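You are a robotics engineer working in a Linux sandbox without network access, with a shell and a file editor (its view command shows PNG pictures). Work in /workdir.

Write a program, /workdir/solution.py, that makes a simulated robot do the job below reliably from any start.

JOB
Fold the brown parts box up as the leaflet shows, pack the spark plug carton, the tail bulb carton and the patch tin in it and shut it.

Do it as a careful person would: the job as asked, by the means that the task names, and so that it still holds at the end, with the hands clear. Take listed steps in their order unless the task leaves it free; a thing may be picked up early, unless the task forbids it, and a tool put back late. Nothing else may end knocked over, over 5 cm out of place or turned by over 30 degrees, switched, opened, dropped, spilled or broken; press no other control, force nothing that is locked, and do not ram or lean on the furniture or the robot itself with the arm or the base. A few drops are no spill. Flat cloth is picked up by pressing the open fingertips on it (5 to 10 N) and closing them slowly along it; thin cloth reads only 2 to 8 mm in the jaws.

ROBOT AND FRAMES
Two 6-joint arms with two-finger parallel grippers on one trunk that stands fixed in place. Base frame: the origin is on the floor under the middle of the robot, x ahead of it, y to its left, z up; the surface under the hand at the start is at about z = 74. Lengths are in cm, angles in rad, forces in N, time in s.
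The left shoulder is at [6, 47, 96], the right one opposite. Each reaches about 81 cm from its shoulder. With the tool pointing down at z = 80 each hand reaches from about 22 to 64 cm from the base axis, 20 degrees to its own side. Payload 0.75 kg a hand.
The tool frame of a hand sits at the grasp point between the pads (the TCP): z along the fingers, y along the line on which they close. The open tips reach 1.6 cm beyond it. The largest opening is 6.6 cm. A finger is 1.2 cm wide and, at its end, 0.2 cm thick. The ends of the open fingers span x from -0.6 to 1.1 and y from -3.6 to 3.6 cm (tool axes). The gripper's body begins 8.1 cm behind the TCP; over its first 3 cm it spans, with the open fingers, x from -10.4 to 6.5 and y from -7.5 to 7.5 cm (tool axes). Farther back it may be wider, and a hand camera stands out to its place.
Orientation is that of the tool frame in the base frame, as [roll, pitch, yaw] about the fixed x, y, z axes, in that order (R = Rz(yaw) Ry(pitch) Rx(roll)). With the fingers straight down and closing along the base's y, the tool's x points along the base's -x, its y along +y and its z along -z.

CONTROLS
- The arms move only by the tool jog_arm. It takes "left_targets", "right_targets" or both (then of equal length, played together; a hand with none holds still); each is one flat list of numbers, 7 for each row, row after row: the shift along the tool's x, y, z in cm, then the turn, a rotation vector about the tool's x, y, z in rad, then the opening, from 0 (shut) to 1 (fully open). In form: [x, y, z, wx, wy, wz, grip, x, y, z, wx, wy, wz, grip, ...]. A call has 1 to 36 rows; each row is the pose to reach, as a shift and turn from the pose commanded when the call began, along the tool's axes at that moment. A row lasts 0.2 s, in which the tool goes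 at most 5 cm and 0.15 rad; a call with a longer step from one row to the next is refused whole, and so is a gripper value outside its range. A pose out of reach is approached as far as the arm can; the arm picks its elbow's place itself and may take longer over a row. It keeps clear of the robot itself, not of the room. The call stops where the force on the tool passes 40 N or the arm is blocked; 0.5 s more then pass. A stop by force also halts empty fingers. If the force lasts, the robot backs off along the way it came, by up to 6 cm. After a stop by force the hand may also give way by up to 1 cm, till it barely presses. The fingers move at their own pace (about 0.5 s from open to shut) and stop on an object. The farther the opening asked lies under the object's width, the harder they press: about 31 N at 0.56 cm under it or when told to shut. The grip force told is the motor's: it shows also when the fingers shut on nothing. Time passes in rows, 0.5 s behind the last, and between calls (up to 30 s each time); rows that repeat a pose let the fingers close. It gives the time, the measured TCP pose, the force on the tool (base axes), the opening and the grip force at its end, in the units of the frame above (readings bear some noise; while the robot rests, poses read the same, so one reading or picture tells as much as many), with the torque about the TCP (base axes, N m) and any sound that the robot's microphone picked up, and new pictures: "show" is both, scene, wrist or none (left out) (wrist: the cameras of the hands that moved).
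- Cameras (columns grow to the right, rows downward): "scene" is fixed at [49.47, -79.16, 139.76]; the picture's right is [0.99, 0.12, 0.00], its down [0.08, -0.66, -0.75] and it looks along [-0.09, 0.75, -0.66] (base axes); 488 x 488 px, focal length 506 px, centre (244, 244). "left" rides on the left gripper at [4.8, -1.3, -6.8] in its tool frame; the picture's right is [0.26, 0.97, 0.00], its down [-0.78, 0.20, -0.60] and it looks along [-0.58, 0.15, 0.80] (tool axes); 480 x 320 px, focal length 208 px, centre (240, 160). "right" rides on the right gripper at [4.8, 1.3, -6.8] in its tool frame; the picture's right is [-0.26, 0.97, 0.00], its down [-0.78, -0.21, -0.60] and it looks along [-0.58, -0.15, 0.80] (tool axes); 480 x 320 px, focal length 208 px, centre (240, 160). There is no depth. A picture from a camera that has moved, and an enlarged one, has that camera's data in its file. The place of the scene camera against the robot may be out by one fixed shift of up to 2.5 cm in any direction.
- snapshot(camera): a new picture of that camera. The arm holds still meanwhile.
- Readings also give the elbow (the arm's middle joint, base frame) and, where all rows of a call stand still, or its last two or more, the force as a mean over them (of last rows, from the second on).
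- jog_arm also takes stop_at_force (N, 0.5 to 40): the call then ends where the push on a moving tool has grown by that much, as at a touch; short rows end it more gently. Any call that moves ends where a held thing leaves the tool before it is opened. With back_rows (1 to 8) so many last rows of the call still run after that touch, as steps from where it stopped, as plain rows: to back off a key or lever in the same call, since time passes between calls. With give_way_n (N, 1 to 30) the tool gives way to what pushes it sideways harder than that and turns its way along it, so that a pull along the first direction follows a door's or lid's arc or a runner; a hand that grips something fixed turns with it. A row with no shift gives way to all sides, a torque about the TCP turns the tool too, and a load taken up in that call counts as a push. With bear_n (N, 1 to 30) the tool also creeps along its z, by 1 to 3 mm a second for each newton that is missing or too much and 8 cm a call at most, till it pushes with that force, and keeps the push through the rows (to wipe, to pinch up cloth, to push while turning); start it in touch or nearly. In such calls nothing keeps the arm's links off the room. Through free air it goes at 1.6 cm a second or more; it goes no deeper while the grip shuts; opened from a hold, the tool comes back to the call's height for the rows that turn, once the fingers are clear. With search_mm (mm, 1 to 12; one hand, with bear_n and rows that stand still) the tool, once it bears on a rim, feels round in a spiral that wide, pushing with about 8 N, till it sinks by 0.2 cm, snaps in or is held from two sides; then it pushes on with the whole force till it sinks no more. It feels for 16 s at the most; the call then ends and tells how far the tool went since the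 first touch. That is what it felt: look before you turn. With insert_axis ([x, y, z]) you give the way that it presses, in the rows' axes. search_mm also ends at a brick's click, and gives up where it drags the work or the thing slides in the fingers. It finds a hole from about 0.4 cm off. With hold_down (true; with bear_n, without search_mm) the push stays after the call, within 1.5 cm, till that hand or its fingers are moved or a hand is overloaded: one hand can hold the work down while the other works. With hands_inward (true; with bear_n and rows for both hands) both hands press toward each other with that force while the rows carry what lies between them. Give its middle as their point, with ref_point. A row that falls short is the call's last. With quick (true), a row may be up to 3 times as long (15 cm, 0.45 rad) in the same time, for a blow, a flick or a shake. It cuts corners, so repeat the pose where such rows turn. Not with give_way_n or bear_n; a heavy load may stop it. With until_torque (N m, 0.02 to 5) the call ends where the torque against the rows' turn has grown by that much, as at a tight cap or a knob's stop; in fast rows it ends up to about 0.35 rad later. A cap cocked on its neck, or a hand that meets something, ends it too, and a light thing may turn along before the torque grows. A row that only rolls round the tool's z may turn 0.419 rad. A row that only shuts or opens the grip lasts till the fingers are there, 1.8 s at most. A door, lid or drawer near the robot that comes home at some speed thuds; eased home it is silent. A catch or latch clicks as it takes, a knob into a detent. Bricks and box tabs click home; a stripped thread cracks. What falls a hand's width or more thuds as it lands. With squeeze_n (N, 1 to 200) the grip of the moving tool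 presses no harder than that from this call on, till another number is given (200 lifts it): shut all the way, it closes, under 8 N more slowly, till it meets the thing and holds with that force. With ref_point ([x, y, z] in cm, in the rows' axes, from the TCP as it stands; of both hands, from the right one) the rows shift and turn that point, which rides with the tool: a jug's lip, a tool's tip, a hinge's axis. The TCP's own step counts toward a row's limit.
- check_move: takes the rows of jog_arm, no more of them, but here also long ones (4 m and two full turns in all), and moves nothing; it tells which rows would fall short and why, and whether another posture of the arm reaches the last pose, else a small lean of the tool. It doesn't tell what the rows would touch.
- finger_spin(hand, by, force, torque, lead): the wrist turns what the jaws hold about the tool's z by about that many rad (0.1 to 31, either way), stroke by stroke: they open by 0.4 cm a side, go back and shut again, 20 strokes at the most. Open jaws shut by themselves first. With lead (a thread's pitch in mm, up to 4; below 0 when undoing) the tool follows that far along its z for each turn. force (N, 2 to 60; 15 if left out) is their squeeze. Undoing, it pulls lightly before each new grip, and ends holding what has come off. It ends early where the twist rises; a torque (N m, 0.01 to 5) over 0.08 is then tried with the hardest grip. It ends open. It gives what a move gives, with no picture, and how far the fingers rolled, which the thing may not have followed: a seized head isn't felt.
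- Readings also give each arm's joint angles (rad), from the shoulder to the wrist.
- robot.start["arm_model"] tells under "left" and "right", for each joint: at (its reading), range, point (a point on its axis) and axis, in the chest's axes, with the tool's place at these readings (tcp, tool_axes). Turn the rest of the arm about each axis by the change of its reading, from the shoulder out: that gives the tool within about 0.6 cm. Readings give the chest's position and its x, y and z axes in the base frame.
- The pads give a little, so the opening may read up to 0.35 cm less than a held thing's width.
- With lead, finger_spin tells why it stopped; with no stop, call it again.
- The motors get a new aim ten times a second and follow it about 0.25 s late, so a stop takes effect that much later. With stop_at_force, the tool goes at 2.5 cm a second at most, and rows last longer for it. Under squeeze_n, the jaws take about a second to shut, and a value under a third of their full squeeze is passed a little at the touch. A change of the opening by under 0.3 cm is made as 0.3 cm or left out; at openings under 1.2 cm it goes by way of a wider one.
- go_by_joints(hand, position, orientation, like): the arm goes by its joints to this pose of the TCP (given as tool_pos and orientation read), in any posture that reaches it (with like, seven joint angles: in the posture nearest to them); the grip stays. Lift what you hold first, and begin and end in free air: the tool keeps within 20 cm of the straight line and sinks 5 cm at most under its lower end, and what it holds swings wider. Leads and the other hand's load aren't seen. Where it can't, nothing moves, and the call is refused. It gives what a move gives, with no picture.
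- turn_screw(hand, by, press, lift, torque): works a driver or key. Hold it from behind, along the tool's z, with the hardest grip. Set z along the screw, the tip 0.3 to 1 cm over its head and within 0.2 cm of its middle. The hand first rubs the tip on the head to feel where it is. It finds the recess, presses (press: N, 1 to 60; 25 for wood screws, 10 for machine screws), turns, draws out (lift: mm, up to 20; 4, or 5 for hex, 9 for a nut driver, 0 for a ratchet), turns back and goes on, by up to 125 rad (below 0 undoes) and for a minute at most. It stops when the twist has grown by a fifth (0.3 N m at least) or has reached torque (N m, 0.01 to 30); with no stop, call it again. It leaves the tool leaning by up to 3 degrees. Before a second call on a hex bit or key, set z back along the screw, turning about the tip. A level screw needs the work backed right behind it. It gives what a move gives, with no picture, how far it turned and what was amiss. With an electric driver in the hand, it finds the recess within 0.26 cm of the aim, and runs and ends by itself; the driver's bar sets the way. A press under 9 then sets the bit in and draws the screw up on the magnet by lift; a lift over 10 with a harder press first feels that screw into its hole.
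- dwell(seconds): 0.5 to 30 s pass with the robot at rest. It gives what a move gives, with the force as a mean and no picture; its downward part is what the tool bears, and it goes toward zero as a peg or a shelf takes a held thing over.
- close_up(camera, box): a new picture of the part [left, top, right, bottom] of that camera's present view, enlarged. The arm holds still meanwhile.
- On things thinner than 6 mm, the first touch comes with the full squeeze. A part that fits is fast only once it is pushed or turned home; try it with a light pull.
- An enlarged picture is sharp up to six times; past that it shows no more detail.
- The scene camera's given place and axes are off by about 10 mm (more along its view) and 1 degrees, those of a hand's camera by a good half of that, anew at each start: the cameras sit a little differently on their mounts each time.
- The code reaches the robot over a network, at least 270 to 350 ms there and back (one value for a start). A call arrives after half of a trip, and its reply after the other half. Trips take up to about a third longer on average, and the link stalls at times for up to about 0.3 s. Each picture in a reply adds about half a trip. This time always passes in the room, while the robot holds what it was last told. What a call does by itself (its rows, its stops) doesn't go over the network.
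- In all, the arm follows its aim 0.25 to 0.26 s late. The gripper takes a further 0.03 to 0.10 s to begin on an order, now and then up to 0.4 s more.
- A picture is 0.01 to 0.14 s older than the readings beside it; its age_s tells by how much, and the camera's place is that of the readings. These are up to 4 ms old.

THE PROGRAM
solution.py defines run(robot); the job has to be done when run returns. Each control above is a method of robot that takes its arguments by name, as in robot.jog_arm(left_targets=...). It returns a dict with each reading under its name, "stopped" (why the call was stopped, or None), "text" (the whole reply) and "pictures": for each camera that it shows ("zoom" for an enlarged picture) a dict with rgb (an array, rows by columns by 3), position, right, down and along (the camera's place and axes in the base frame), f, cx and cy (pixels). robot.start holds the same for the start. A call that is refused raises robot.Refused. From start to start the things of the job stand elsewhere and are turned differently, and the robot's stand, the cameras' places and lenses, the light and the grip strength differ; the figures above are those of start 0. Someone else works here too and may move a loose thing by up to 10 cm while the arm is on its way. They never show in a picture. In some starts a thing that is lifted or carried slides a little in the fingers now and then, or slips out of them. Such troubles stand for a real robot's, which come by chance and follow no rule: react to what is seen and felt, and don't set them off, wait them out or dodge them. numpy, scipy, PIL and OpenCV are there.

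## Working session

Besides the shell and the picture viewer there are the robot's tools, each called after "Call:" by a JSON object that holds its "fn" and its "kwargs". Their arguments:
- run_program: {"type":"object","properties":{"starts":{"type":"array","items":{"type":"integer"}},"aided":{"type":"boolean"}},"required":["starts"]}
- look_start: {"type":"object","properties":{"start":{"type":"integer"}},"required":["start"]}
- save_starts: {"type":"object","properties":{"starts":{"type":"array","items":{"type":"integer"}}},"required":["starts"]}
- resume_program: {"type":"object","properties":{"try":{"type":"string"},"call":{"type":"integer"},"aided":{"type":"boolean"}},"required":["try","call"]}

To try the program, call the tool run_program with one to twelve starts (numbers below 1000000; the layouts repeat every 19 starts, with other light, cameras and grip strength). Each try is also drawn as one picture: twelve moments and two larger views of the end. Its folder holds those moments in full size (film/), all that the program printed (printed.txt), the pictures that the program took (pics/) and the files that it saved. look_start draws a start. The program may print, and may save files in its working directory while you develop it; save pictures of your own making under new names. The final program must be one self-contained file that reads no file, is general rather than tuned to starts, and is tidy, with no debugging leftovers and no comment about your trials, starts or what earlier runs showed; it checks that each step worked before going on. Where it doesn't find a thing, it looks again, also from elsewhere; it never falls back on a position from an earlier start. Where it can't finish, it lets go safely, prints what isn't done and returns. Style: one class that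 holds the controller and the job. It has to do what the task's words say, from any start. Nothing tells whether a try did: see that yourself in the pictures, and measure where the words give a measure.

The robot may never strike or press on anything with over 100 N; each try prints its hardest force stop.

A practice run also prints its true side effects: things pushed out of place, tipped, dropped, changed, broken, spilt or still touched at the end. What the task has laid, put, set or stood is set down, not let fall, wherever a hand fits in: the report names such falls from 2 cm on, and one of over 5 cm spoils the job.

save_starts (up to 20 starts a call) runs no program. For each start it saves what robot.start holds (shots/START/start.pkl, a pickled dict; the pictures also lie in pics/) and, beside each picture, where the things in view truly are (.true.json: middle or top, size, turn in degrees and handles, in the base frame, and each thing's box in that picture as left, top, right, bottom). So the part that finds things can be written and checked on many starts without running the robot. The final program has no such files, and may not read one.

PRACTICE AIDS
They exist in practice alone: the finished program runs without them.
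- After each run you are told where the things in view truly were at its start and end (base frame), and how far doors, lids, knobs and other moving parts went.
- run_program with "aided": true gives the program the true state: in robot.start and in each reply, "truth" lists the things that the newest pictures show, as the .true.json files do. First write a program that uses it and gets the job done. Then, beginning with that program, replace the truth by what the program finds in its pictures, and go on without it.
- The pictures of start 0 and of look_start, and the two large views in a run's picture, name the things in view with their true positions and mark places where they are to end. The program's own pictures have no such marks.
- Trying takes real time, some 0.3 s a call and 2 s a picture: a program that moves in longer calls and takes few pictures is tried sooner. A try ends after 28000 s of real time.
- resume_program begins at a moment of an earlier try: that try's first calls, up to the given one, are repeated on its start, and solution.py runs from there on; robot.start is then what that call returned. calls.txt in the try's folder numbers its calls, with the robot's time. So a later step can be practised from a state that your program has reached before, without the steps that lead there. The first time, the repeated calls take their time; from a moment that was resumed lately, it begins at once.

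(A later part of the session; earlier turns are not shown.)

View /tmp/m1.png

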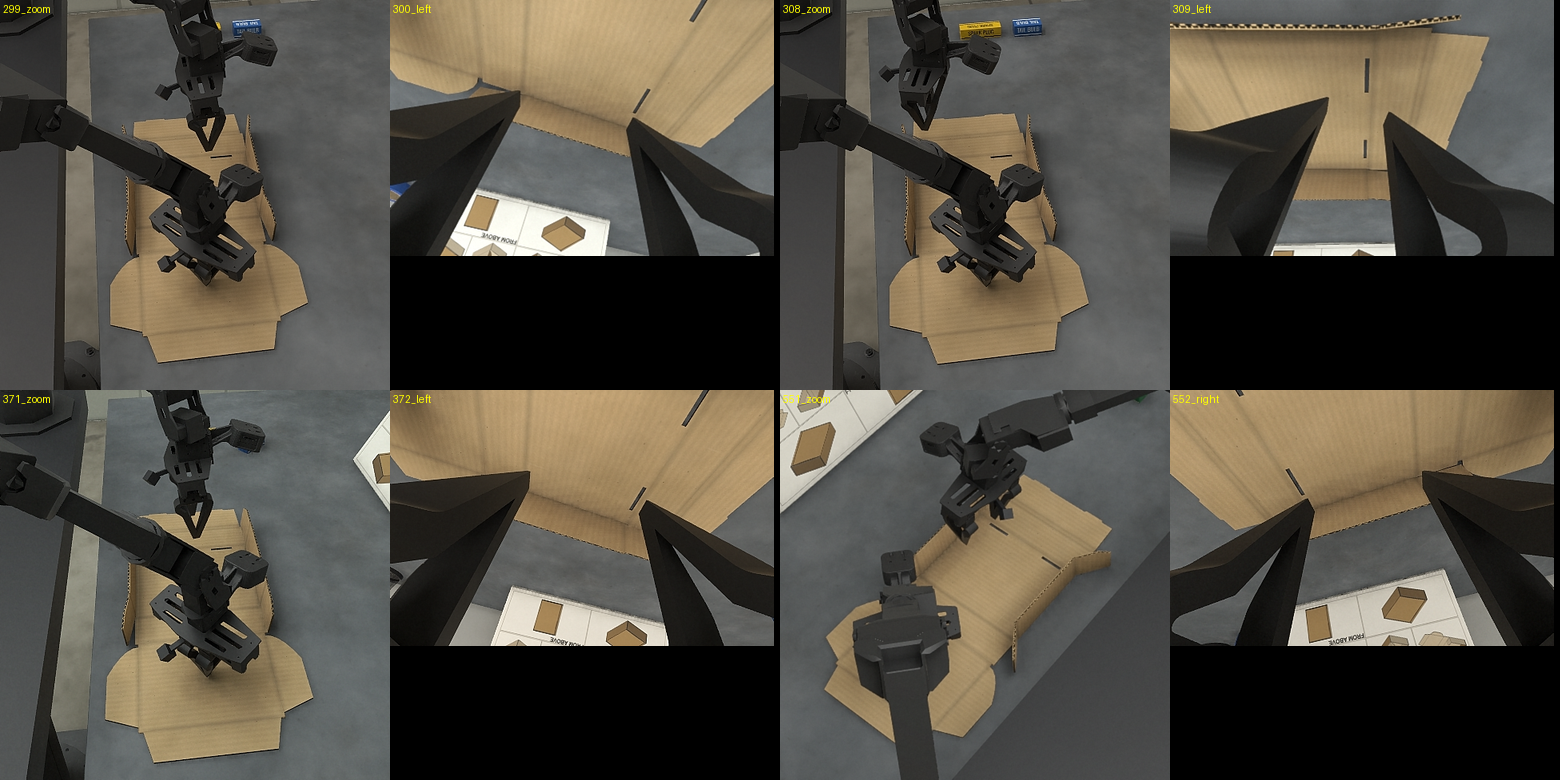

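```bash
cd /workdir; ls; wc -l src/*.py; cat src/a_head.py
```

```text
dev
pics
runs
shots
solution.py
src
start0
tools
  209 src/a_head.py
  218 src/b_sight.py
  187 src/c_motion.py
   68 src/d_vision.py
  104 src/e_setup.py
  160 src/f_look.py
  166 src/g_hand.py
  336 src/h_job.py
 1448 total
"""Folds the parts box as its leaflet shows, packs three things in it and shuts it.

Lengths are in cm and forces in N; angles are in degrees, except joint angles and rotation vectors.
The work frame is the base frame, mirrored in y where needed so that the lid lies towards -y.
The box frame has its origin on the table under the middle of the floor, Y towards the lid, X across.
"""
import re
from collections import namedtuple
from contextlib import suppress
from types import SimpleNamespace as Record

import cv2
import numpy as np
from scipy.spatial.transform import Rotation

rad, deg, norm = np.radians, np.degrees, np.linalg.norm


def vec(*values):
    return np.array(values, float)


def rotation(vector):
    return cv2.Rodrigues(np.asarray(vector, float))[0]


def turn_between(start, end):
    """The rotation vector from one orientation to another, in the axes of the first."""
    return Rotation.from_matrix(start.T @ end).as_rotvec()


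def about_y(angle):
    c, s = np.cos(angle), np.sin(angle)
    return np.array([[c, 0, s], [0, 1, 0], [-s, 0, c]])


def about_z(angle):
    c, s = np.cos(angle), np.sin(angle)
    return np.array([[c, -s, 0], [s, c, 0], [0, 0, 1]])


def polar(length, angle):
    return length * vec(np.cos(rad(angle)), np.sin(rad(angle)))


def bearing(vector):
    return deg(np.arctan2(vector[1], vector[0]))


def wrapped(angle, period=360):
    return (angle + period / 2) % period - period / 2


UP = vec(0, 0, 1)
TABLE = 74.0
TABLE_FRICTION = .35

# ---------------------------------------------------------------------------------------------- the arms

UPPER_ARM, FOREARM, HAND = vec(5.95, 0, 30), 30.0, 19.97
JOINT_LOW, JOINT_HIGH = vec(-3.05, -1.81, .035, -3.05, -1.83, -3.05), vec(3.05, 1.22, 3.1, 3.05, 2.2, 3.05)
JOINT_STIFFNESS = vec(43, 215, 215, 78, 37, 10.4)            # N m / rad
JOINT_SAG = vec(0, 2.6, 2.0, 5, 3, 0) / 1000                 # rad per N m of the arm's own weight
JOINT_DRAG = vec(1.3, 1, 3, 1.5, 3, 1) / 1000                # rad of lag from friction ...
JOINT_DRAG_LOADED = vec(0, 1.65, 1, 0, 0, 0) / 1000          # ... and its growth per N m of load
OPEN = 6.6
TIP = vec(.35, 0, 1.65)                                      # the end of the shut fingers, in tool axes
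HEEL = vec(.85, 0, 1.65)                                     # their lowest corner while the tool leans forwards
INNER, MIDDLE, OUTER = -1, 0, 1

Way = namedtuple("Way", "pos rot width force", defaults=(None,) * 4)


def links(shoulder, q):
    """The TCP's place and orientation, and the point and axis of each joint."""
    waist = about_z(q[0])
    upper = waist @ about_y(q[1])
    fore = upper @ about_y(q[2])
    rolled = fore @ about_z(q[3])
    tool = rolled @ about_y(q[4]) @ about_z(q[5])
    elbow = shoulder + upper @ UPPER_ARM
    wrist = elbow + fore[:, 2] * FOREARM
    return Record(pos=wrist + tool[:, 2] * HAND, rot=tool, elbow=elbow, wrist=wrist,
                  crook=shoulder + upper[:, 2] * UPPER_ARM[2],
                  points=np.array([shoulder, shoulder, elbow, wrist, wrist, wrist]),
                  axes=np.array([UP, waist[:, 1], waist[:, 1], fore[:, 2], rolled[:, 1], tool[:, 2]]))


def posture(shoulder, pos, rot):
    """The joint angles for a pose of the TCP, or None where it is out of reach."""
    wrist = pos - rot[:, 2] * HAND - shoulder
    upper, crook = norm(UPPER_ARM), np.arctan2(UPPER_ARM[0], UPPER_ARM[2])
    cosine = (wrist @ wrist - upper ** 2 - FOREARM ** 2) / (2 * upper * FOREARM)
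    if abs(cosine) > 1:
        return None
    bend = np.arccos(cosine)
    waist = np.arctan2(wrist[1], wrist[0])
    lean = np.arctan2(norm(wrist[:2]), wrist[2]) - np.arctan2(FOREARM * np.sin(bend), upper + FOREARM * cosine)
    hand = (about_z(waist) @ about_y(lean + bend)).T @ rot
    q = vec(waist, lean - crook, bend + crook, np.arctan2(hand[1, 2], hand[0, 2]),
            np.arccos(np.clip(hand[2, 2], -1, 1)), np.arctan2(hand[2, 1], -hand[2, 0]))
    return q if ((JOINT_LOW < q) & (q < JOINT_HIGH)).all() else None


def at_ease(shoulder, pos, rot):
    """Whether the arm takes a pose with its elbow and its wrist well bent and its wrist not wound up."""
    q = posture(shoulder, pos, rot)
    return q is not None and q[2] > .85 and q[1] < 1.1 and .3 < q[4] < 2 and abs(q[3]) < 1.2 and abs(q[5]) < 2


def own_weight(arm):
    """The torque (N m) that the weight of the arm, given by its links, puts on each joint."""
    masses = ((.48, arm.elbow, 2), (.85, (arm.elbow + arm.wrist) / 2, 3), (.95, arm.wrist + 8 * arm.rot[:, 2], 5))
    return sum(-.0981 * kg * np.cross(arm.axes, place - arm.points)[:, 2] * (np.arange(6) < carriers)
               for kg, place, carriers in masses)


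def tool_rot(heading, tilt=0, roll=0):
    """The tool pointing down, leaning by tilt towards the heading, with its jaws across that heading.
    The roll raises the finger on the left of the heading."""
    return (about_z(rad(heading)) @ rotation([rad(roll), 0, 0]) @ about_y(-rad(tilt)) @ np.diag([-1., 1, -1]))


# ----------------------------------------------------------------------------------------------- the box

BOARD = .3
WALL = 5.1                                                   # from crease to crease
LID = 14.3
FRONT = 7.65                                                 # from the middle to the front and back creases
SIDE = 9.65
RIM_HEIGHT = 5.45
SET = .62                                                    # the part of a bend that a crease keeps
MIDDLE_STATION, LID_STATION, SHUT_STATION = vec(37, 0, 180), vec(43, -2, 180), vec(41, 0, 180)     # poses of the box
SPRUNG = [{"back": back, "lid": lid, "flap": 52} for back, lid in ((50, 35), (58, 44), (72, 52))]  # a lid that has sprung up

Panel = namedtuple("Panel", "parent hinge outward outline")


def blank_panels():
    """The flat blank: each panel with its parent, its crease and its outline, anticlockwise."""
    def whole(*half):
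        return [*half, *((-x, y) for x, y in half[::-1])]

    panels = {
        "floor": (None, (0, 0), (0, 1), whole((9.65, -7.65), (9.65, 7.65))),
        "front": ("floor", (0, -7.65), (0, -1), whole((9.72, -12.85), (9.72, -7.65))),
        "top": ("front", (0, -12.78), (0, -1), whole((9.33, -13.44), (9.33, -12.78))),
        "inner": ("top", (0, -13.44), (0, -1), whole((8.98, -18.35), (9.3, -13.44))),
        "back": ("floor", (0, 7.65), (0, 1), whole((9.62, 7.65), (9.62, 12.75))),
        "lid": ("back", (0, 12.75), (0, 1), whole((9.23, 12.75), (9.23, 27.1))),
        "flap": ("lid", (0, 27.05), (0, 1), whole((8.72, 27.05), (7.57, 31.45))),
    }
    halves = {
        "side": ("floor", (9.65, 0), (1, 0), [(9.65, -7.3), (14.72, -7.3), (14.72, 7.3), (9.65, 7.3)]),
        "front ear": ("side", (0, -7.3), (0, -1),
                      [(9.95, -13.25), (13.5, -13.25), (14.5, -11.25), (14.5, -7.3), (9.95, -7.3)]),
        "back ear": ("side", (0, 7.3), (0, 1), [(9.95, 7.3), (14.5, 7.3), (14.5, 11.25), (13.5, 13.25), (9.95, 13.25)]),
        "wing": ("lid", (9.2, 0), (1, 0), [(9.2, 13.35), (10.6, 13.85), (11.8, 14.95), (12.7, 16.5), (13.47, 18.2),
                                           (13.47, 24.8), (9.2, 26.4)]),
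        "tab": ("inner", (0, -18.35), (0, -1), [(3.75, -18.68), (6.8, -18.68), (7, -18.35), (3.58, -18.35)]),
    }
    for hand, sign in (("near", 1), ("far", -1)):
        for name, (parent, hinge, outward, outline) in halves.items():
            panels[f"{hand} {name}"] = (f"{hand} side" if parent == "side" else parent, vec(*hinge) * (sign, 1),
                                        vec(*outward) * (sign, 1), (np.array(outline) * (sign, 1))[::sign])
    return {name: Panel(parent, vec(*hinge, BOARD / 2), vec(*outward, 0), np.array(outline, float))
            for name, (parent, hinge, outward, outline) in panels.items()}


PANELS = blank_panels()


def panel_frames(pose, folds):
    """Where each panel's flat coordinates lie in the work frame, as rotations and shifts."""
    frames = {None: (about_z(rad(pose[2])), vec(pose[0], pose[1], TABLE))}
    for name, panel in PANELS.items():
        rot, shift = frames[panel.parent]
        fold = rotation(vec(panel.outward[1], -panel.outward[0], 0) * rad(folds[name]))
        frames[name] = (rot @ fold, shift + rot @ (panel.hinge - fold @ panel.hinge))
    return tuple(np.array([frames[name][part] for name in PANELS]) for part in (0, 1))


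def rim_samples(spacing=.6):
    """Points along the rim of both faces of each panel: panel index, point, outward direction, rim direction."""
    samples = []
    for index, panel in enumerate(PANELS.values()):
        for start, end in zip(panel.outline, np.roll(panel.outline, -1, 0)):
            length = norm(end - start)
            along = (end - start) / length
            for distance in np.linspace(.35, length - .35, int(length / spacing)) if length > 1.2 else ():
                samples += [(index, vec(*(start + along * distance), face), vec(along[1], -along[0], 0), vec(*along, 0))
                            for face in (0, BOARD)]
    return Record(**dict(zip(("panel", "point", "outward", "along"), map(np.array, zip(*samples)))))


RIM = rim_samples()


def carried(way, start, end):
    """Where a way comes to if it rides with the box from one pose to another."""
    turn = about_z(rad(end[2] - start[2]))
    return Way(vec(*end[:2], 0) + turn @ (way.pos - vec(*start[:2], 0)), turn @ way.rot)


def on_lid(back, lid, along=LID, flap=0, down=0, out=0):
    """(Y, z) of a point that lies along the lid, down the flap, and out from the panel's middle plane."""
    last = back + lid + (flap if down else 0)
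    return vec(FRONT, BOARD / 2) + polar(WALL, back) + polar(along, back + lid) + polar(down, last) + polar(out, last - 90)
```

```bash
cd /workdir; cat src/b_sight.py
```

```text
# ----------------------------------------------------------------------------------------------- pictures

# hue: OpenCV range; vivid: least saturation and chroma; slot: X in the box
Thing = namedtuple("Thing", "size hue vivid slot")
THINGS = {
    "patch tin": Thing(vec(7.5, 4.6, 2.0), (50, 88), (25, 12), 4.3),
    "tail bulb carton": Thing(vec(5.8, 2.8, 2.6), (98, 125), (45, 22), -5.0),
    "spark plug carton": Thing(vec(8.5, 2.4, 2.4), (17, 34), (155, 22), -.8),
}
SLOT_Y = 1.4
GRIP_HEIGHT = 1.0                                            # of the fingertips over a thing's underside
CARRY_HEIGHT = 3.5                                           # of that underside over the table


def estimate(residuals, spread, start=None, weight=1.0, rounds=3):
    """Robust Gauss-Newton fit of values expected within spread of zero. Returns them and their information."""
    values = np.zeros(len(spread)) if start is None else start
    for _ in range(rounds):
        misses = residuals(values)
        slopes = np.array([residuals(values + step) - misses for step in np.diag(spread * 1e-4)]) * 1e4
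        weighted = slopes * weight / (1 + misses ** 2)
        information = weighted @ slopes.T + np.eye(len(spread))
        values = values - spread * np.linalg.solve(information, weighted @ misses + values / spread)
    return values, information / np.outer(spread, spread)


def shifted(camera, error):
    return camera[0] + error[:3], rotation(error[3:]) @ camera[1]


def project(view, camera, points):
    """The pixels and depths of points."""
    seen = (points - camera[0]) @ camera[1]
    return seen[..., :2] / np.maximum(seen[..., 2:], .5) * view.focus + view.centre, seen[..., 2]


def sight_lines(view, camera, pixels):
    """The direction through each pixel, per unit of depth."""
    return np.c_[(pixels - view.centre) / view.focus, np.ones(len(pixels))] @ camera[1].T


def look_up(image, pixels, outside=0):
    """The values of a one-channel image at a table of pixels."""
    return cv2.remap(image, pixels.astype("f4"), None, cv2.INTER_LINEAR, borderValue=outside)


def placed(frames, panels, points, moved=True):
    return np.einsum("nij,nj->ni", frames[0][panels], points) + frames[1][panels] * moved


def board_depths(frames, origin, lines):
    """How far each of the lines from the origin goes until it meets a panel."""
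    depths = np.full(len(lines), np.inf)
    for panel, rot, shift in zip(PANELS.values(), *frames):
        start, ways = (origin - shift) @ rot, lines @ rot
        edges = np.roll(panel.outline, -1, 0) - panel.outline
        normals = edges[:, ::-1] * (1, -1) / norm(edges, axis=1)[:, None]
        normals = np.r_[np.c_[normals, np.zeros(len(edges))], [UP, -UP]]
        limits = np.r_[(normals[:-2, :2] * panel.outline).sum(1), BOARD, 0]
        rates = ways @ normals.T + 1e-12
        reach = (limits - normals @ start) / rates
        entry = np.where(rates < 0, reach, 0).max(1)
        depths = np.where(entry < np.where(rates > 0, reach, np.inf).min(1), np.minimum(depths, entry), depths)
    return depths


def silhouette(view, camera, frames, whole=False):
    """The rim samples that bound the box in a picture, with their pixels, normals and pixels per cm.
    The whole of it includes the inner edges, which stand out against farther parts of the box."""
    points = placed(frames, RIM.panel, RIM.point)
    pixels, depths = project(view, camera, points)
    index = np.flatnonzero((depths > 4) & (pixels > 2).all(1) & (pixels < vec(*view.tint.shape[::-1]) - 3).all(1))
    points, pixels, scale = points[index], pixels[index], view.focus / depths[index]
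    along = project(view, camera, points + .02 * placed(frames, RIM.panel[index], RIM.along[index], False))[0] - pixels
    outward = RIM.outward[index] + np.outer(RIM.point[index, 2] / BOARD * 2 - 1, UP)
    outward = project(view, camera, points + .02 * placed(frames, RIM.panel[index], outward, False))[0] - pixels
    normals = along[:, ::-1] * (1, -1) / (norm(along, axis=1)[:, None] + 1e-9)
    normals *= np.sign((normals * outward).sum(1))[:, None]
    beyond = np.min([board_depths(frames, camera[0], sight_lines(view, camera, pixels + normals * gap * scale[:, None]))
                     for gap in (.02, .45)], 0) - depths[index]
    free = (norm(along, axis=1) > .005 * scale) & (beyond > 1.2 if whole else np.isinf(beyond))
    return Record(index=index[free], pixels=pixels[free], normals=normals[free], scale=scale[free],
                  points=points[free], inner=np.isfinite(beyond[free]))


def find_edges(view, camera, frames, reach):
    """The edges of brown board in a picture, within reach (cm) of where the silhouette is expected."""
    rim = silhouette(view, camera, frames)
    if not len(rim.index):
        return Record(index=rim.index, pixels=rim.pixels, normals=rim.normals, scale=rim.scale, visible=0)
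    radius = np.clip(reach * rim.scale, 2.5, 30)[:, None]
    steps = np.arange(-np.ceil(radius.max()) - 3, radius.max() + 3.1, .5)
    line = rim.pixels[:, None] + rim.normals[:, None] * steps[:, None]
    tint, brown, hidden = look_up(view.tint, line), look_up(view.brown, line), look_up(view.hidden, line, 1)
    steps = steps[6:-6]
    fall = np.maximum(tint[:, 4:-8] - tint[:, 8:-4], 0) * (brown[:, :-12] > .5) * (brown[:, 12:] < .5)
    best = (fall * np.exp(-.5 * (steps / radius) ** 2) * (abs(steps) <= radius)).argmax(1)
    weights = (fall * (abs(steps - steps[best, None]) <= 1)) ** 2
    offsets = weights @ steps / (weights.sum(1) + 1e-9)
    rows = np.arange(len(best))
    found = (fall[rows, best] > .15 * view.contrast) & (np.maximum(hidden[rows, best], hidden[rows, best + 12]) < .1)
    return Record(index=rim.index[found], pixels=(rim.pixels + rim.normals * offsets[:, None])[found],
                  normals=rim.normals[found], scale=rim.scale[found],
                  visible=(hidden[:, len(steps) // 2:len(steps) // 2 + 13].max(1) < .1).sum())


def align(views, pose, folds, spreads, reaches):
    """Fits the box's pose, some of its folds and the cameras' errors to the edges in the views.
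    spreads: those of the pose, of the folds by name, and of each view's camera."""
    pose_spread, fold_spreads, camera_spreads = spreads
    first = 3 + len(fold_spreads)
    spread = np.concatenate([pose_spread, list(fold_spreads.values()), *camera_spreads])

    def state(values):
        changed = {name: folds[name] + change for name, change in zip(fold_spreads, values[3:])}
        cameras = [shifted(view.camera, error) for view, error in zip(views, values[first:].reshape(-1, 6))]
        return pose + values[:3], {**folds, **changed}, cameras

    def misses(values):
        *box, cameras = state(values)
        frames = panel_frames(*box)
        return np.concatenate([
            ((project(view, camera, placed(frames, RIM.panel[found.index], RIM.point[found.index]))[0] - found.pixels)
             * found.normals).sum(1) / (.4 + found.scale * max(.04, reach / 5))
            for view, camera, found in zip(views, cameras, edges)])

    values = np.zeros(len(spread))
    for reach in reaches:
        *box, cameras = state(values)
        edges = [find_edges(view, camera, panel_frames(*box), reach) for view, camera in zip(views, cameras)]
        values, information = estimate(misses, spread, values, weight=.2)
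    matched = (abs(misses(values)) < 2).sum()
    pose, folds, cameras = state(values)
    doubt = np.sqrt(np.diag(np.linalg.inv(information)))
    return Record(pose=pose, folds=folds, cameras=cameras, matched=matched, information=information,
                  share=matched / max(1, sum(found.visible for found in edges)),
                  doubt=doubt[:3], fold_doubt=dict(zip(fold_spreads, doubt[3:])))


def agreement(view, pose, folds, shifts):
    """For each shift of the box, how many points on both sides of its silhouette agree with the picture."""
    rim = silhouette(view, view.camera, panel_frames(pose, folds))
    some = slice(None, None, len(rim.index) // 150 + 1)
    across = np.c_[rim.normals[some], np.zeros(len(rim.index[some]))] @ view.camera[1].T
    score = np.zeros(len(shifts))
    for side in (-1, 1) if len(across) else ():
        pixels, depths = project(view, view.camera, rim.points[some] + .6 * side * across + shifts[:, None])
        score -= side * (look_up(view.evidence, pixels) * (depths > 2)).sum(1) * some.step
    return score


def support(views, cameras, pose, folds):
    """How many more points of the box's edges are borne out by the views than not."""
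    score, frames = 0, panel_frames(pose, folds)
    for view, camera in zip(views, cameras):
        rim = silhouette(view, camera, frames, whole=True)
        if len(rim.index):
            line = rim.pixels[:, None] + (rim.normals * rim.scale[:, None])[:, None] * np.linspace(-.24, .24, 7)[:, None]
            light, brown, hidden = look_up(view.light, line), look_up(view.brown, line), look_up(view.hidden, line, 1)
            edge = np.where(rim.inner, np.ptp(light, 1) / .24, brown[:, 0] - brown[:, -1]).clip(0, 1)
            score += (2 * edge - 1) @ (hidden.max(1) < .1)
    return score


def search(views, pose, folds, span, turn):
    """The pose within span (cm) and turn (degrees) at which the box's silhouette fits the views best."""
    for spacing in (1.5, .5):
        grid, turns = (step * np.arange(-(most // step), most // step + 1)
                       for most, step in ((span, spacing), (turn, 3 * spacing)))
        shifts = np.array([(x, y, 0) for x in grid for y in grid])
        scores = np.array([sum(agreement(view, pose + angle * UP, folds, shifts) for view in views) for angle in turns])
        angle, shift = np.unravel_index(scores.argmax(), scores.shape)
        pose, span, turn = pose + shifts[shift] + turns[angle] * UP, 1.5, 4.5
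    return pose


def fit_thing(view, thing, floor):
    """Fits the thing's shape to each patch of its colour in a view. Returns pairs of misfit (cm) and pose."""
    hue, saturation, _ = cv2.split(cv2.cvtColor(view.balanced, cv2.COLOR_RGB2HSV))
    mask = ((thing.hue[0] <= hue) & (hue <= thing.hue[1]) & (saturation > thing.vivid[0])
            & (np.ptp(view.balanced, 2) > thing.vivid[1]))
    count, labels = cv2.connectedComponents(cv2.dilate(mask.astype("u1"), np.ones((7, 7), "u1")))
    corners = np.array([(x, y, z) for x in (-.5, .5) for y in (-.5, .5) for z in (0, 1)]) * thing.size
    ways = np.array([polar(1, angle) for angle in range(0, 360, 10)])
    found = []
    for label in range(1, count):
        patch = np.argwhere((labels == label) & mask)[:, ::-1].astype(float)
        line = sight_lines(view, view.camera, patch.mean(0)[None])[0]
        depth = (TABLE + floor + thing.size[2] / 2 - view.camera[0][2]) / min(line[2], -1e-3)
        middle, scale = view.camera[0] + line * depth, view.focus / depth
        if len(patch) < .5 * thing.size[1] * thing.size[2] * scale ** 2 or not (20 < middle[0] < 80 and abs(middle[1]) < 65):
            continue
        farthest = patch[(patch @ ways.T).argmax(0)]
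        covered = look_up(view.hidden, (farthest + 3 * ways)[None], 1)[0] > .5

        def misses(values):
            points = corners @ about_z(rad(heading + values[2])).T + vec(*(middle[:2] + values[:2]), TABLE + floor)
            gaps = (project(view, view.camera, points)[0] @ ways.T).max(0) - (farthest * ways).sum(1) + values[3]
            return np.where(covered & (gaps > 0), 0, gaps) / (1 + .1 * scale)

        fits = []
        for heading in (0, 45, 90, 135):
            values = estimate(misses, vec(3, 3, 30, .4), rounds=8)[0]
            fits.append((abs(misses(values)).mean() * (1 / scale + .1) + .3 * covered.mean() + .2 / scale,
                         vec(*(middle[:2] + values[:2]), heading + values[2])))
        found.append(min(fits, key=lambda fit: fit[0]))
    return found


class Miss(Exception):
    """A step did not come off."""


# turn from the blank's bearing, distance beyond it, height, spin, tilt, roll
SWEEP = ((0, -12, 22, 0, 15, 0), (8, -4, 15, 55, 10, 0), (4, -4, 13, 60, 5, 30), (0, 0, 12, 10, 35, 0),
         (-6, 0, 15, -50, 15, 0), (-4, 0, 13, -55, 5, -30), (0, -8, 11, 5, 5, 0), (0, -4, 20, 0, 10, 0))
```

```bash
cd /workdir; cat src/c_motion.py src/d_vision.py
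```

```text
class BoxJob:
    """Drives the two arms through the job."""

    def __init__(self, robot):
        self.robot, self.reply = robot, robot.start
        self.clicks = 0
        self.scene_error = np.zeros(6)
        self.scene_picture = robot.start["pictures"].get("scene")
        self.pose, self.folds = vec(43, 5, 180), dict.fromkeys(PANELS, 0.0)
        self.places, self.packed, self.locked = {}, set(), False
        self.take_arms(mirrored=False)

    # ------------------------------------------------------------------------------------------ readings

    def take_arms(self, mirrored):
        """Assigns the arm on the side of the box's front wall and the arm on the side of its lid."""
        self.mirror = vec(1, -1 if mirrored else 1, 1)
        self.arms = self.front_arm, self.lid_arm = [
            Record(name=name, side=side, shoulder=vec(6, 47 * side, 96), offsets=np.zeros(6), eye=np.zeros(6),
                   trim=np.zeros(6), heading=np.zeros(6), toe=TIP, width=OPEN)
            for name, side in zip(("right", "left") if mirrored else ("left", "right"), (1, -1))]
        for arm in self.arms:
            self.resync(arm)
            self.aim_at_rest(arm)

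    def call(self, control, **arguments):
        reply = getattr(self.robot, control)(**arguments)
        if "left_joint angles" in reply:
            self.reply = reply
        self.clicks += sum(line.count("click") for line in reply["text"].splitlines() if "heard" in line)
        return reply

    def joints(self, arm):
        """The joint angles as read."""
        angles = vec(*self.reply[arm.name + "_joint angles"])[[0, 1, 3, 4, 5, 6]]
        return angles * (vec(-1, 1, 1, -1, 1, -1) if arm.side > 0 else 1)

    def measured(self, arm):
        return links(arm.shoulder, self.joints(arm) + arm.offsets)

    def opening(self, arm):
        return self.reply[arm.name + "_width"]

    def other(self, arm):
        return self.lid_arm if arm is self.front_arm else self.front_arm

    def box_rot(self):
        return about_z(rad(self.pose[2]))

    def from_box(self, *point):
        return vec(*self.pose[:2], TABLE) + self.box_rot() @ point

    def to_box(self, point):
        return (point - vec(*self.pose[:2], TABLE)) @ self.box_rot()

    # -------------------------------------------------------------------------------------------- motion

    def resync(self, arm):
        """Takes the pose that the arm rests in as the one it was last told."""
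        q = self.joints(arm)
        told = links(arm.shoulder, q - JOINT_SAG * own_weight(links(arm.shoulder, q)))
        arm.told = Way(*shifted((told.pos, told.rot), arm.trim), arm.width)

    def aim_at_rest(self, arm):
        now = self.measured(arm)
        arm.aim, arm.last = Way(now.pos, now.rot, arm.width, np.zeros(3)), self.joints(arm) + arm.offsets

    def command(self, arm, q, force, width):
        """The pose to tell so that the soft arm comes to the posture q and pushes with the force."""
        now = links(arm.shoulder, q)
        weight = own_weight(now)
        push = np.cross(now.axes, now.pos + now.rot @ arm.toe - now.points) @ force / 100
        q = q + push / JOINT_STIFFNESS
        arm.heading, arm.last = np.clip(arm.heading + (q - arm.last) / .002, -1, 1), q
        drag = arm.heading * (JOINT_DRAG + JOINT_DRAG_LOADED * abs(weight - push))
        told = links(arm.shoulder, q - arm.offsets + drag - JOINT_SAG * weight)
        return Way(*shifted((told.pos, told.rot), arm.trim), width)

    def rows(self, arm, ways, step, turn):
        """Commands that lead through the ways, in steps of at most step (cm) and turn (rad)."""
        start, path = arm.aim, []
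        for way in ways:
            end = Way(*(old if new is None else new for old, new in zip(start, way)))
            spin = turn_between(start.rot, end.rot)
            count = max(norm(end.pos - start.pos) / step, norm(spin) / turn, norm(end.force - start.force) / 4)
            for part in np.linspace(0, 1, max(1, int(np.ceil(count))) + 1)[1:]:
                q = posture(arm.shoulder, start.pos + (end.pos - start.pos) * part, start.rot @ rotation(spin * part))
                if q is None:
                    raise Miss("a place is out of reach")
                path.append((q, start.force + (end.force - start.force) * part, end.width))
            start = end
        arm.aim = start
        return [self.command(arm, *point) for point in path]

    def send(self, plans, rest=1, **options):
        """Plays the commands of one or both arms, given as pairs of arm and rows."""
        arms = [arm for arm, _ in plans]
        queue = [[rows[min(index, len(rows) - 1)] for _, rows in plans]
                 for index in range(max(len(rows) for _, rows in plans) + rest)]
        while queue:
            path, last = [], [arm.told for arm in arms]
            while queue and len(path) < 36:
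                spins = [turn_between(old.rot, new.rot) for old, new in zip(last, queue[0])]
                parts = int(max(max(norm(new.pos - old.pos) / 4.5, norm(spin) / .145)
                                for old, new, spin in zip(last, queue[0], spins))) + 1
                last = queue.pop(0) if parts == 1 else [
                    Way(old.pos + (new.pos - old.pos) / parts, old.rot @ rotation(spin / parts), old.width)
                    for old, new, spin in zip(last, queue[0], spins)]
                path.append(last)
            for arm, rows in zip(arms, zip(*path)):
                options[arm.name + "_targets"] = [float(value) for row in rows for value in (
                    *((row.pos - arm.told.pos) @ arm.told.rot * self.mirror),
                    *(turn_between(arm.told.rot, row.rot) * self.mirror * self.mirror[1]),
                    np.clip(row.width / OPEN, 0, 1))]
                arm.told, arm.width = rows[-1], rows[-1].width
            stopped = self.call("jog_arm", **options)["stopped"]
            if stopped:
                for arm in arms:
                    self.resync(arm)
                if "held thing" not in stopped:
                    for arm in arms:
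                        self.aim_at_rest(arm)
                    raise Miss("the hand was stopped")
                queue[:0] = path[int(re.search(r"row (\d+)", stopped).group(1)) - 1:]

    def move(self, arm, *ways, step=2.5, turn=.11, **options):
        self.send([(arm, self.rows(arm, ways, step, turn))], **options)

    def move_both(self, ways, step=2.5, turn=.11, **options):
        self.send([(arm, self.rows(arm, own, step, turn)) for arm, own in zip(self.arms, ways)], **options)

    def settle(self, arm):
        """Trims away what the arm, in free air, still lacks of its aim."""
        for _ in range(2):
            now = self.measured(arm)
            error = np.r_[arm.aim.pos - now.pos, now.rot @ turn_between(now.rot, arm.aim.rot)]
            if norm(error[:3]) < .15 and norm(error[3:]) < .012:
                return
            arm.trim += error * vec(.75, .75, .75, .5, .5, .5)
            q = posture(arm.shoulder, arm.aim.pos, arm.aim.rot)
            arm.last = q - .75 * (q - self.joints(arm) - arm.offsets)
            self.send([(arm, [self.command(arm, q, np.zeros(3), arm.width)])])

    def swing(self, arm, way, height):
        """Ways that rise to a height over the table, swing by the joints, clear of the box, and sink to the way's end."""
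        rim = placed(panel_frames(self.pose, self.folds), RIM.panel, RIM.point)

        def raised(pos, level):
            slope = rim[:, 2] + 2.8 - 1.2 * (norm(rim[:, :2] - pos[:2], axis=1) - 7).clip(0)
            return vec(*pos[:2], max(pos[2], level, slope.max() + TIP[2]))

        ends = [Way(raised(end.pos, TABLE + height + TIP[2]), end.rot) for end in (arm.aim, way)]
        first, last = (posture(arm.shoulder, end.pos, end.rot) for end in ends)
        if first is None or last is None:
            raise Miss("a place is out of reach")
        fine = [links(arm.shoulder, q) for q in np.linspace(first, last, 61)]
        fine = [Way(raised(now.pos, TABLE + height + TIP[2]), now.rot, way.width) for now in fine]
        effort = np.cumsum([0] + [max(norm(b.pos - a.pos) / 3.2, norm(turn_between(a.rot, b.rot)) / .12)
                                  for a, b in zip(fine, fine[1:])])
        picks = np.searchsorted(effort, np.linspace(0, effort[-1], int(effort[-1]) + 2)[1:-1])
        return [Way(force=np.zeros(3)), ends[0], *(fine[pick] for pick in picks), ends[1], way]

    def travel(self, arm, way, height=9.0):
        self.move(arm, *self.swing(arm, way, height), step=4, turn=.14)

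    def rest_way(self, arm, higher=0):
        return Way(vec(27, 46 * arm.side, 98 + higher), tool_rot(0, 10), OPEN)

    def park(self, arm, height=9.0):
        if norm(arm.aim.pos - self.rest_way(arm).pos) > 1:
            self.travel(arm, self.rest_way(arm), height)

    def way(self, arm, point, rot, width=None, force=(0, 0, 0), toe=TIP):
        """The way that brings a point of the tool to a point of the box frame, pushing with a force in its axes."""
        arm.toe = toe
        return Way(self.from_box(*point) - rot @ toe, rot, width, self.box_rot() @ force)

    def leaning(self, arm, points, heading=None):
        """The most upright orientation, leaning away from the shoulder, in which the arm reaches points with ease."""
        away = bearing(np.mean(points, 0) - arm.shoulder)
        heading = away if heading is None else heading
        for lean in range(8, 50, 4):
            rot = tool_rot(heading, *polar(lean, away - heading))
            if all(at_ease(arm.shoulder, point - rot @ TIP, rot) for point in points):
                return rot
        raise Miss("a place is out of reach")

    # -------------------------------------------------------------------------------------------- vision

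    def body(self, arm):
        """Spheres that cover an arm."""
        now, half = self.measured(arm), self.opening(arm) / 2
        tool = [((0, 0, -20), (0, 0, -11), 4), ((0, -7, -9.5), (0, 7, -9.5), 2.2), ((-8, 0, -11), (3, 0, -11), 2.5),
                ((-8, 0, -11), (-9, 0, -12), 4), ((5, 0, -8), (4, 0, -10), 1.8),
                ((.3, half, 1), (0, half + 1.5, -8), 1.2),
                ((.3, -half, 1), (0, -half - 1.5, -8), 1.2)]
        bars = [(arm.shoulder - 12 * UP, arm.shoulder, 7), (arm.shoulder, now.crook, 4), (now.crook, now.elbow, 4.5),
                (now.elbow, now.wrist, 4), *((now.pos + now.rot @ a, now.pos + now.rot @ b, r) for a, b, r in tool)]
        return np.array([(*point, radius) for start, end, radius in bars
                         for point in np.linspace(start, end, int(1.5 * norm(end - start) / radius) + 2)])

    def camera_of(self, view, errors=None):
        """Where a view was taken from, given the arm's joint offsets and eye error, or the scene camera's error."""
        if view.arm is None:
            return shifted(view.given, self.scene_error if errors is None else errors)
        errors = np.r_[view.arm.offsets, view.arm.eye] if errors is None else errors
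        read, true = links(view.arm.shoulder, view.joints), links(view.arm.shoulder, view.joints + errors[:6])
        place, axes = shifted(((view.given[0] - read.pos) @ read.rot, read.rot.T @ view.given[1]), errors[6:])
        return true.pos + true.rot @ place, true.rot @ axes

    def view_of(self, picture, arm=None):
        """A picture with its camera and with what it shows of brown board."""
        axes = Rotation.from_matrix(np.stack([picture["right"], picture["down"], picture["along"]], 1)).as_matrix()
        view = Record(arm=arm, joints=arm and self.joints(arm), focus=picture["f"],
                      centre=vec(picture["cx"], picture["cy"]) - .5,
                      given=(self.mirror * picture["position"], self.mirror[:, None] * axes))
        view.camera = self.camera_of(view)
        rgb = cv2.GaussianBlur(picture["rgb"].astype("f4"), (0, 0), .7)
        hidden = np.zeros(rgb.shape[:2], "u1")
        spheres = np.concatenate([self.body(other) for other in self.arms])
        for (pixel, depth), radius in zip(zip(*project(view, view.camera, spheres[:, :3])), spheres[:, 3]):
            if depth > 2 * radius + 1:
                cv2.circle(hidden, tuple(int(value) for value in pixel), int(radius * view.focus / depth), 1, -1)
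        warmth = (rgb[..., 0] - rgb[..., 2]) / (rgb[..., 0] + rgb[..., 2] + 20)
        plain = (abs(warmth) < .1) & (rgb.mean(2) > 45) & (rgb.mean(2) < 160) & (hidden == 0)
        grey = np.median(rgb[plain], 0) if plain.sum() > 500 else vec(90, 90, 90)
        rgb *= (grey.mean() / grey).astype("f4")
        view.balanced = np.clip(rgb, 0, 255).astype("u1")
        view.tint, view.light = rgb[..., 0] - rgb[..., 2], np.log(rgb[..., 0] + 10)
        warmth = view.tint / (rgb[..., 0] + rgb[..., 2] + 20)
        brown = (warmth > .11) & (rgb[..., 0] > rgb[..., 1]) & (warmth < .5) & (view.tint > 22)
        dark = cv2.morphologyEx(((rgb.max(2) < .55 * grey.mean()) & ~brown).astype("u1"), cv2.MORPH_OPEN,
                                np.ones((7, 7), "u1"))
        hidden |= cv2.dilate(dark, np.ones((5, 5), "u1"))
        view.brown, view.hidden = brown.astype("f4"), hidden.astype("f4")
        view.contrast = np.median(view.tint[brown]) if brown.any() else 50
        view.evidence = cv2.GaussianBlur(np.where(brown, 1, view.hidden - 1).astype("f4"), (0, 0), 2)
        return view

    def hand_view(self, arm):
        return self.view_of(self.call("snapshot", camera=arm.name)["pictures"][arm.name], arm)

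    def scene_view(self, around=None, radius=30):
        """A new picture of the scene camera, enlarged around a point if one is given."""
        if around is None:
            self.scene_picture = self.call("snapshot", camera="scene")["pictures"]["scene"]
            return self.view_of(self.scene_picture)
        whole = self.view_of(self.scene_picture)
        pixel, depth = project(whole, whole.camera, around)
        size = vec(*whole.tint.shape[::-1])
        half = int(min(radius * whole.focus / depth, size.min() / 2))
        middle = np.clip(pixel, half, size - half).astype(int)
        box = [int(value) for value in (*(middle - half), *(middle + half))]
        return self.view_of(self.call("close_up", camera="scene", box=box)["pictures"]["zoom"])
```

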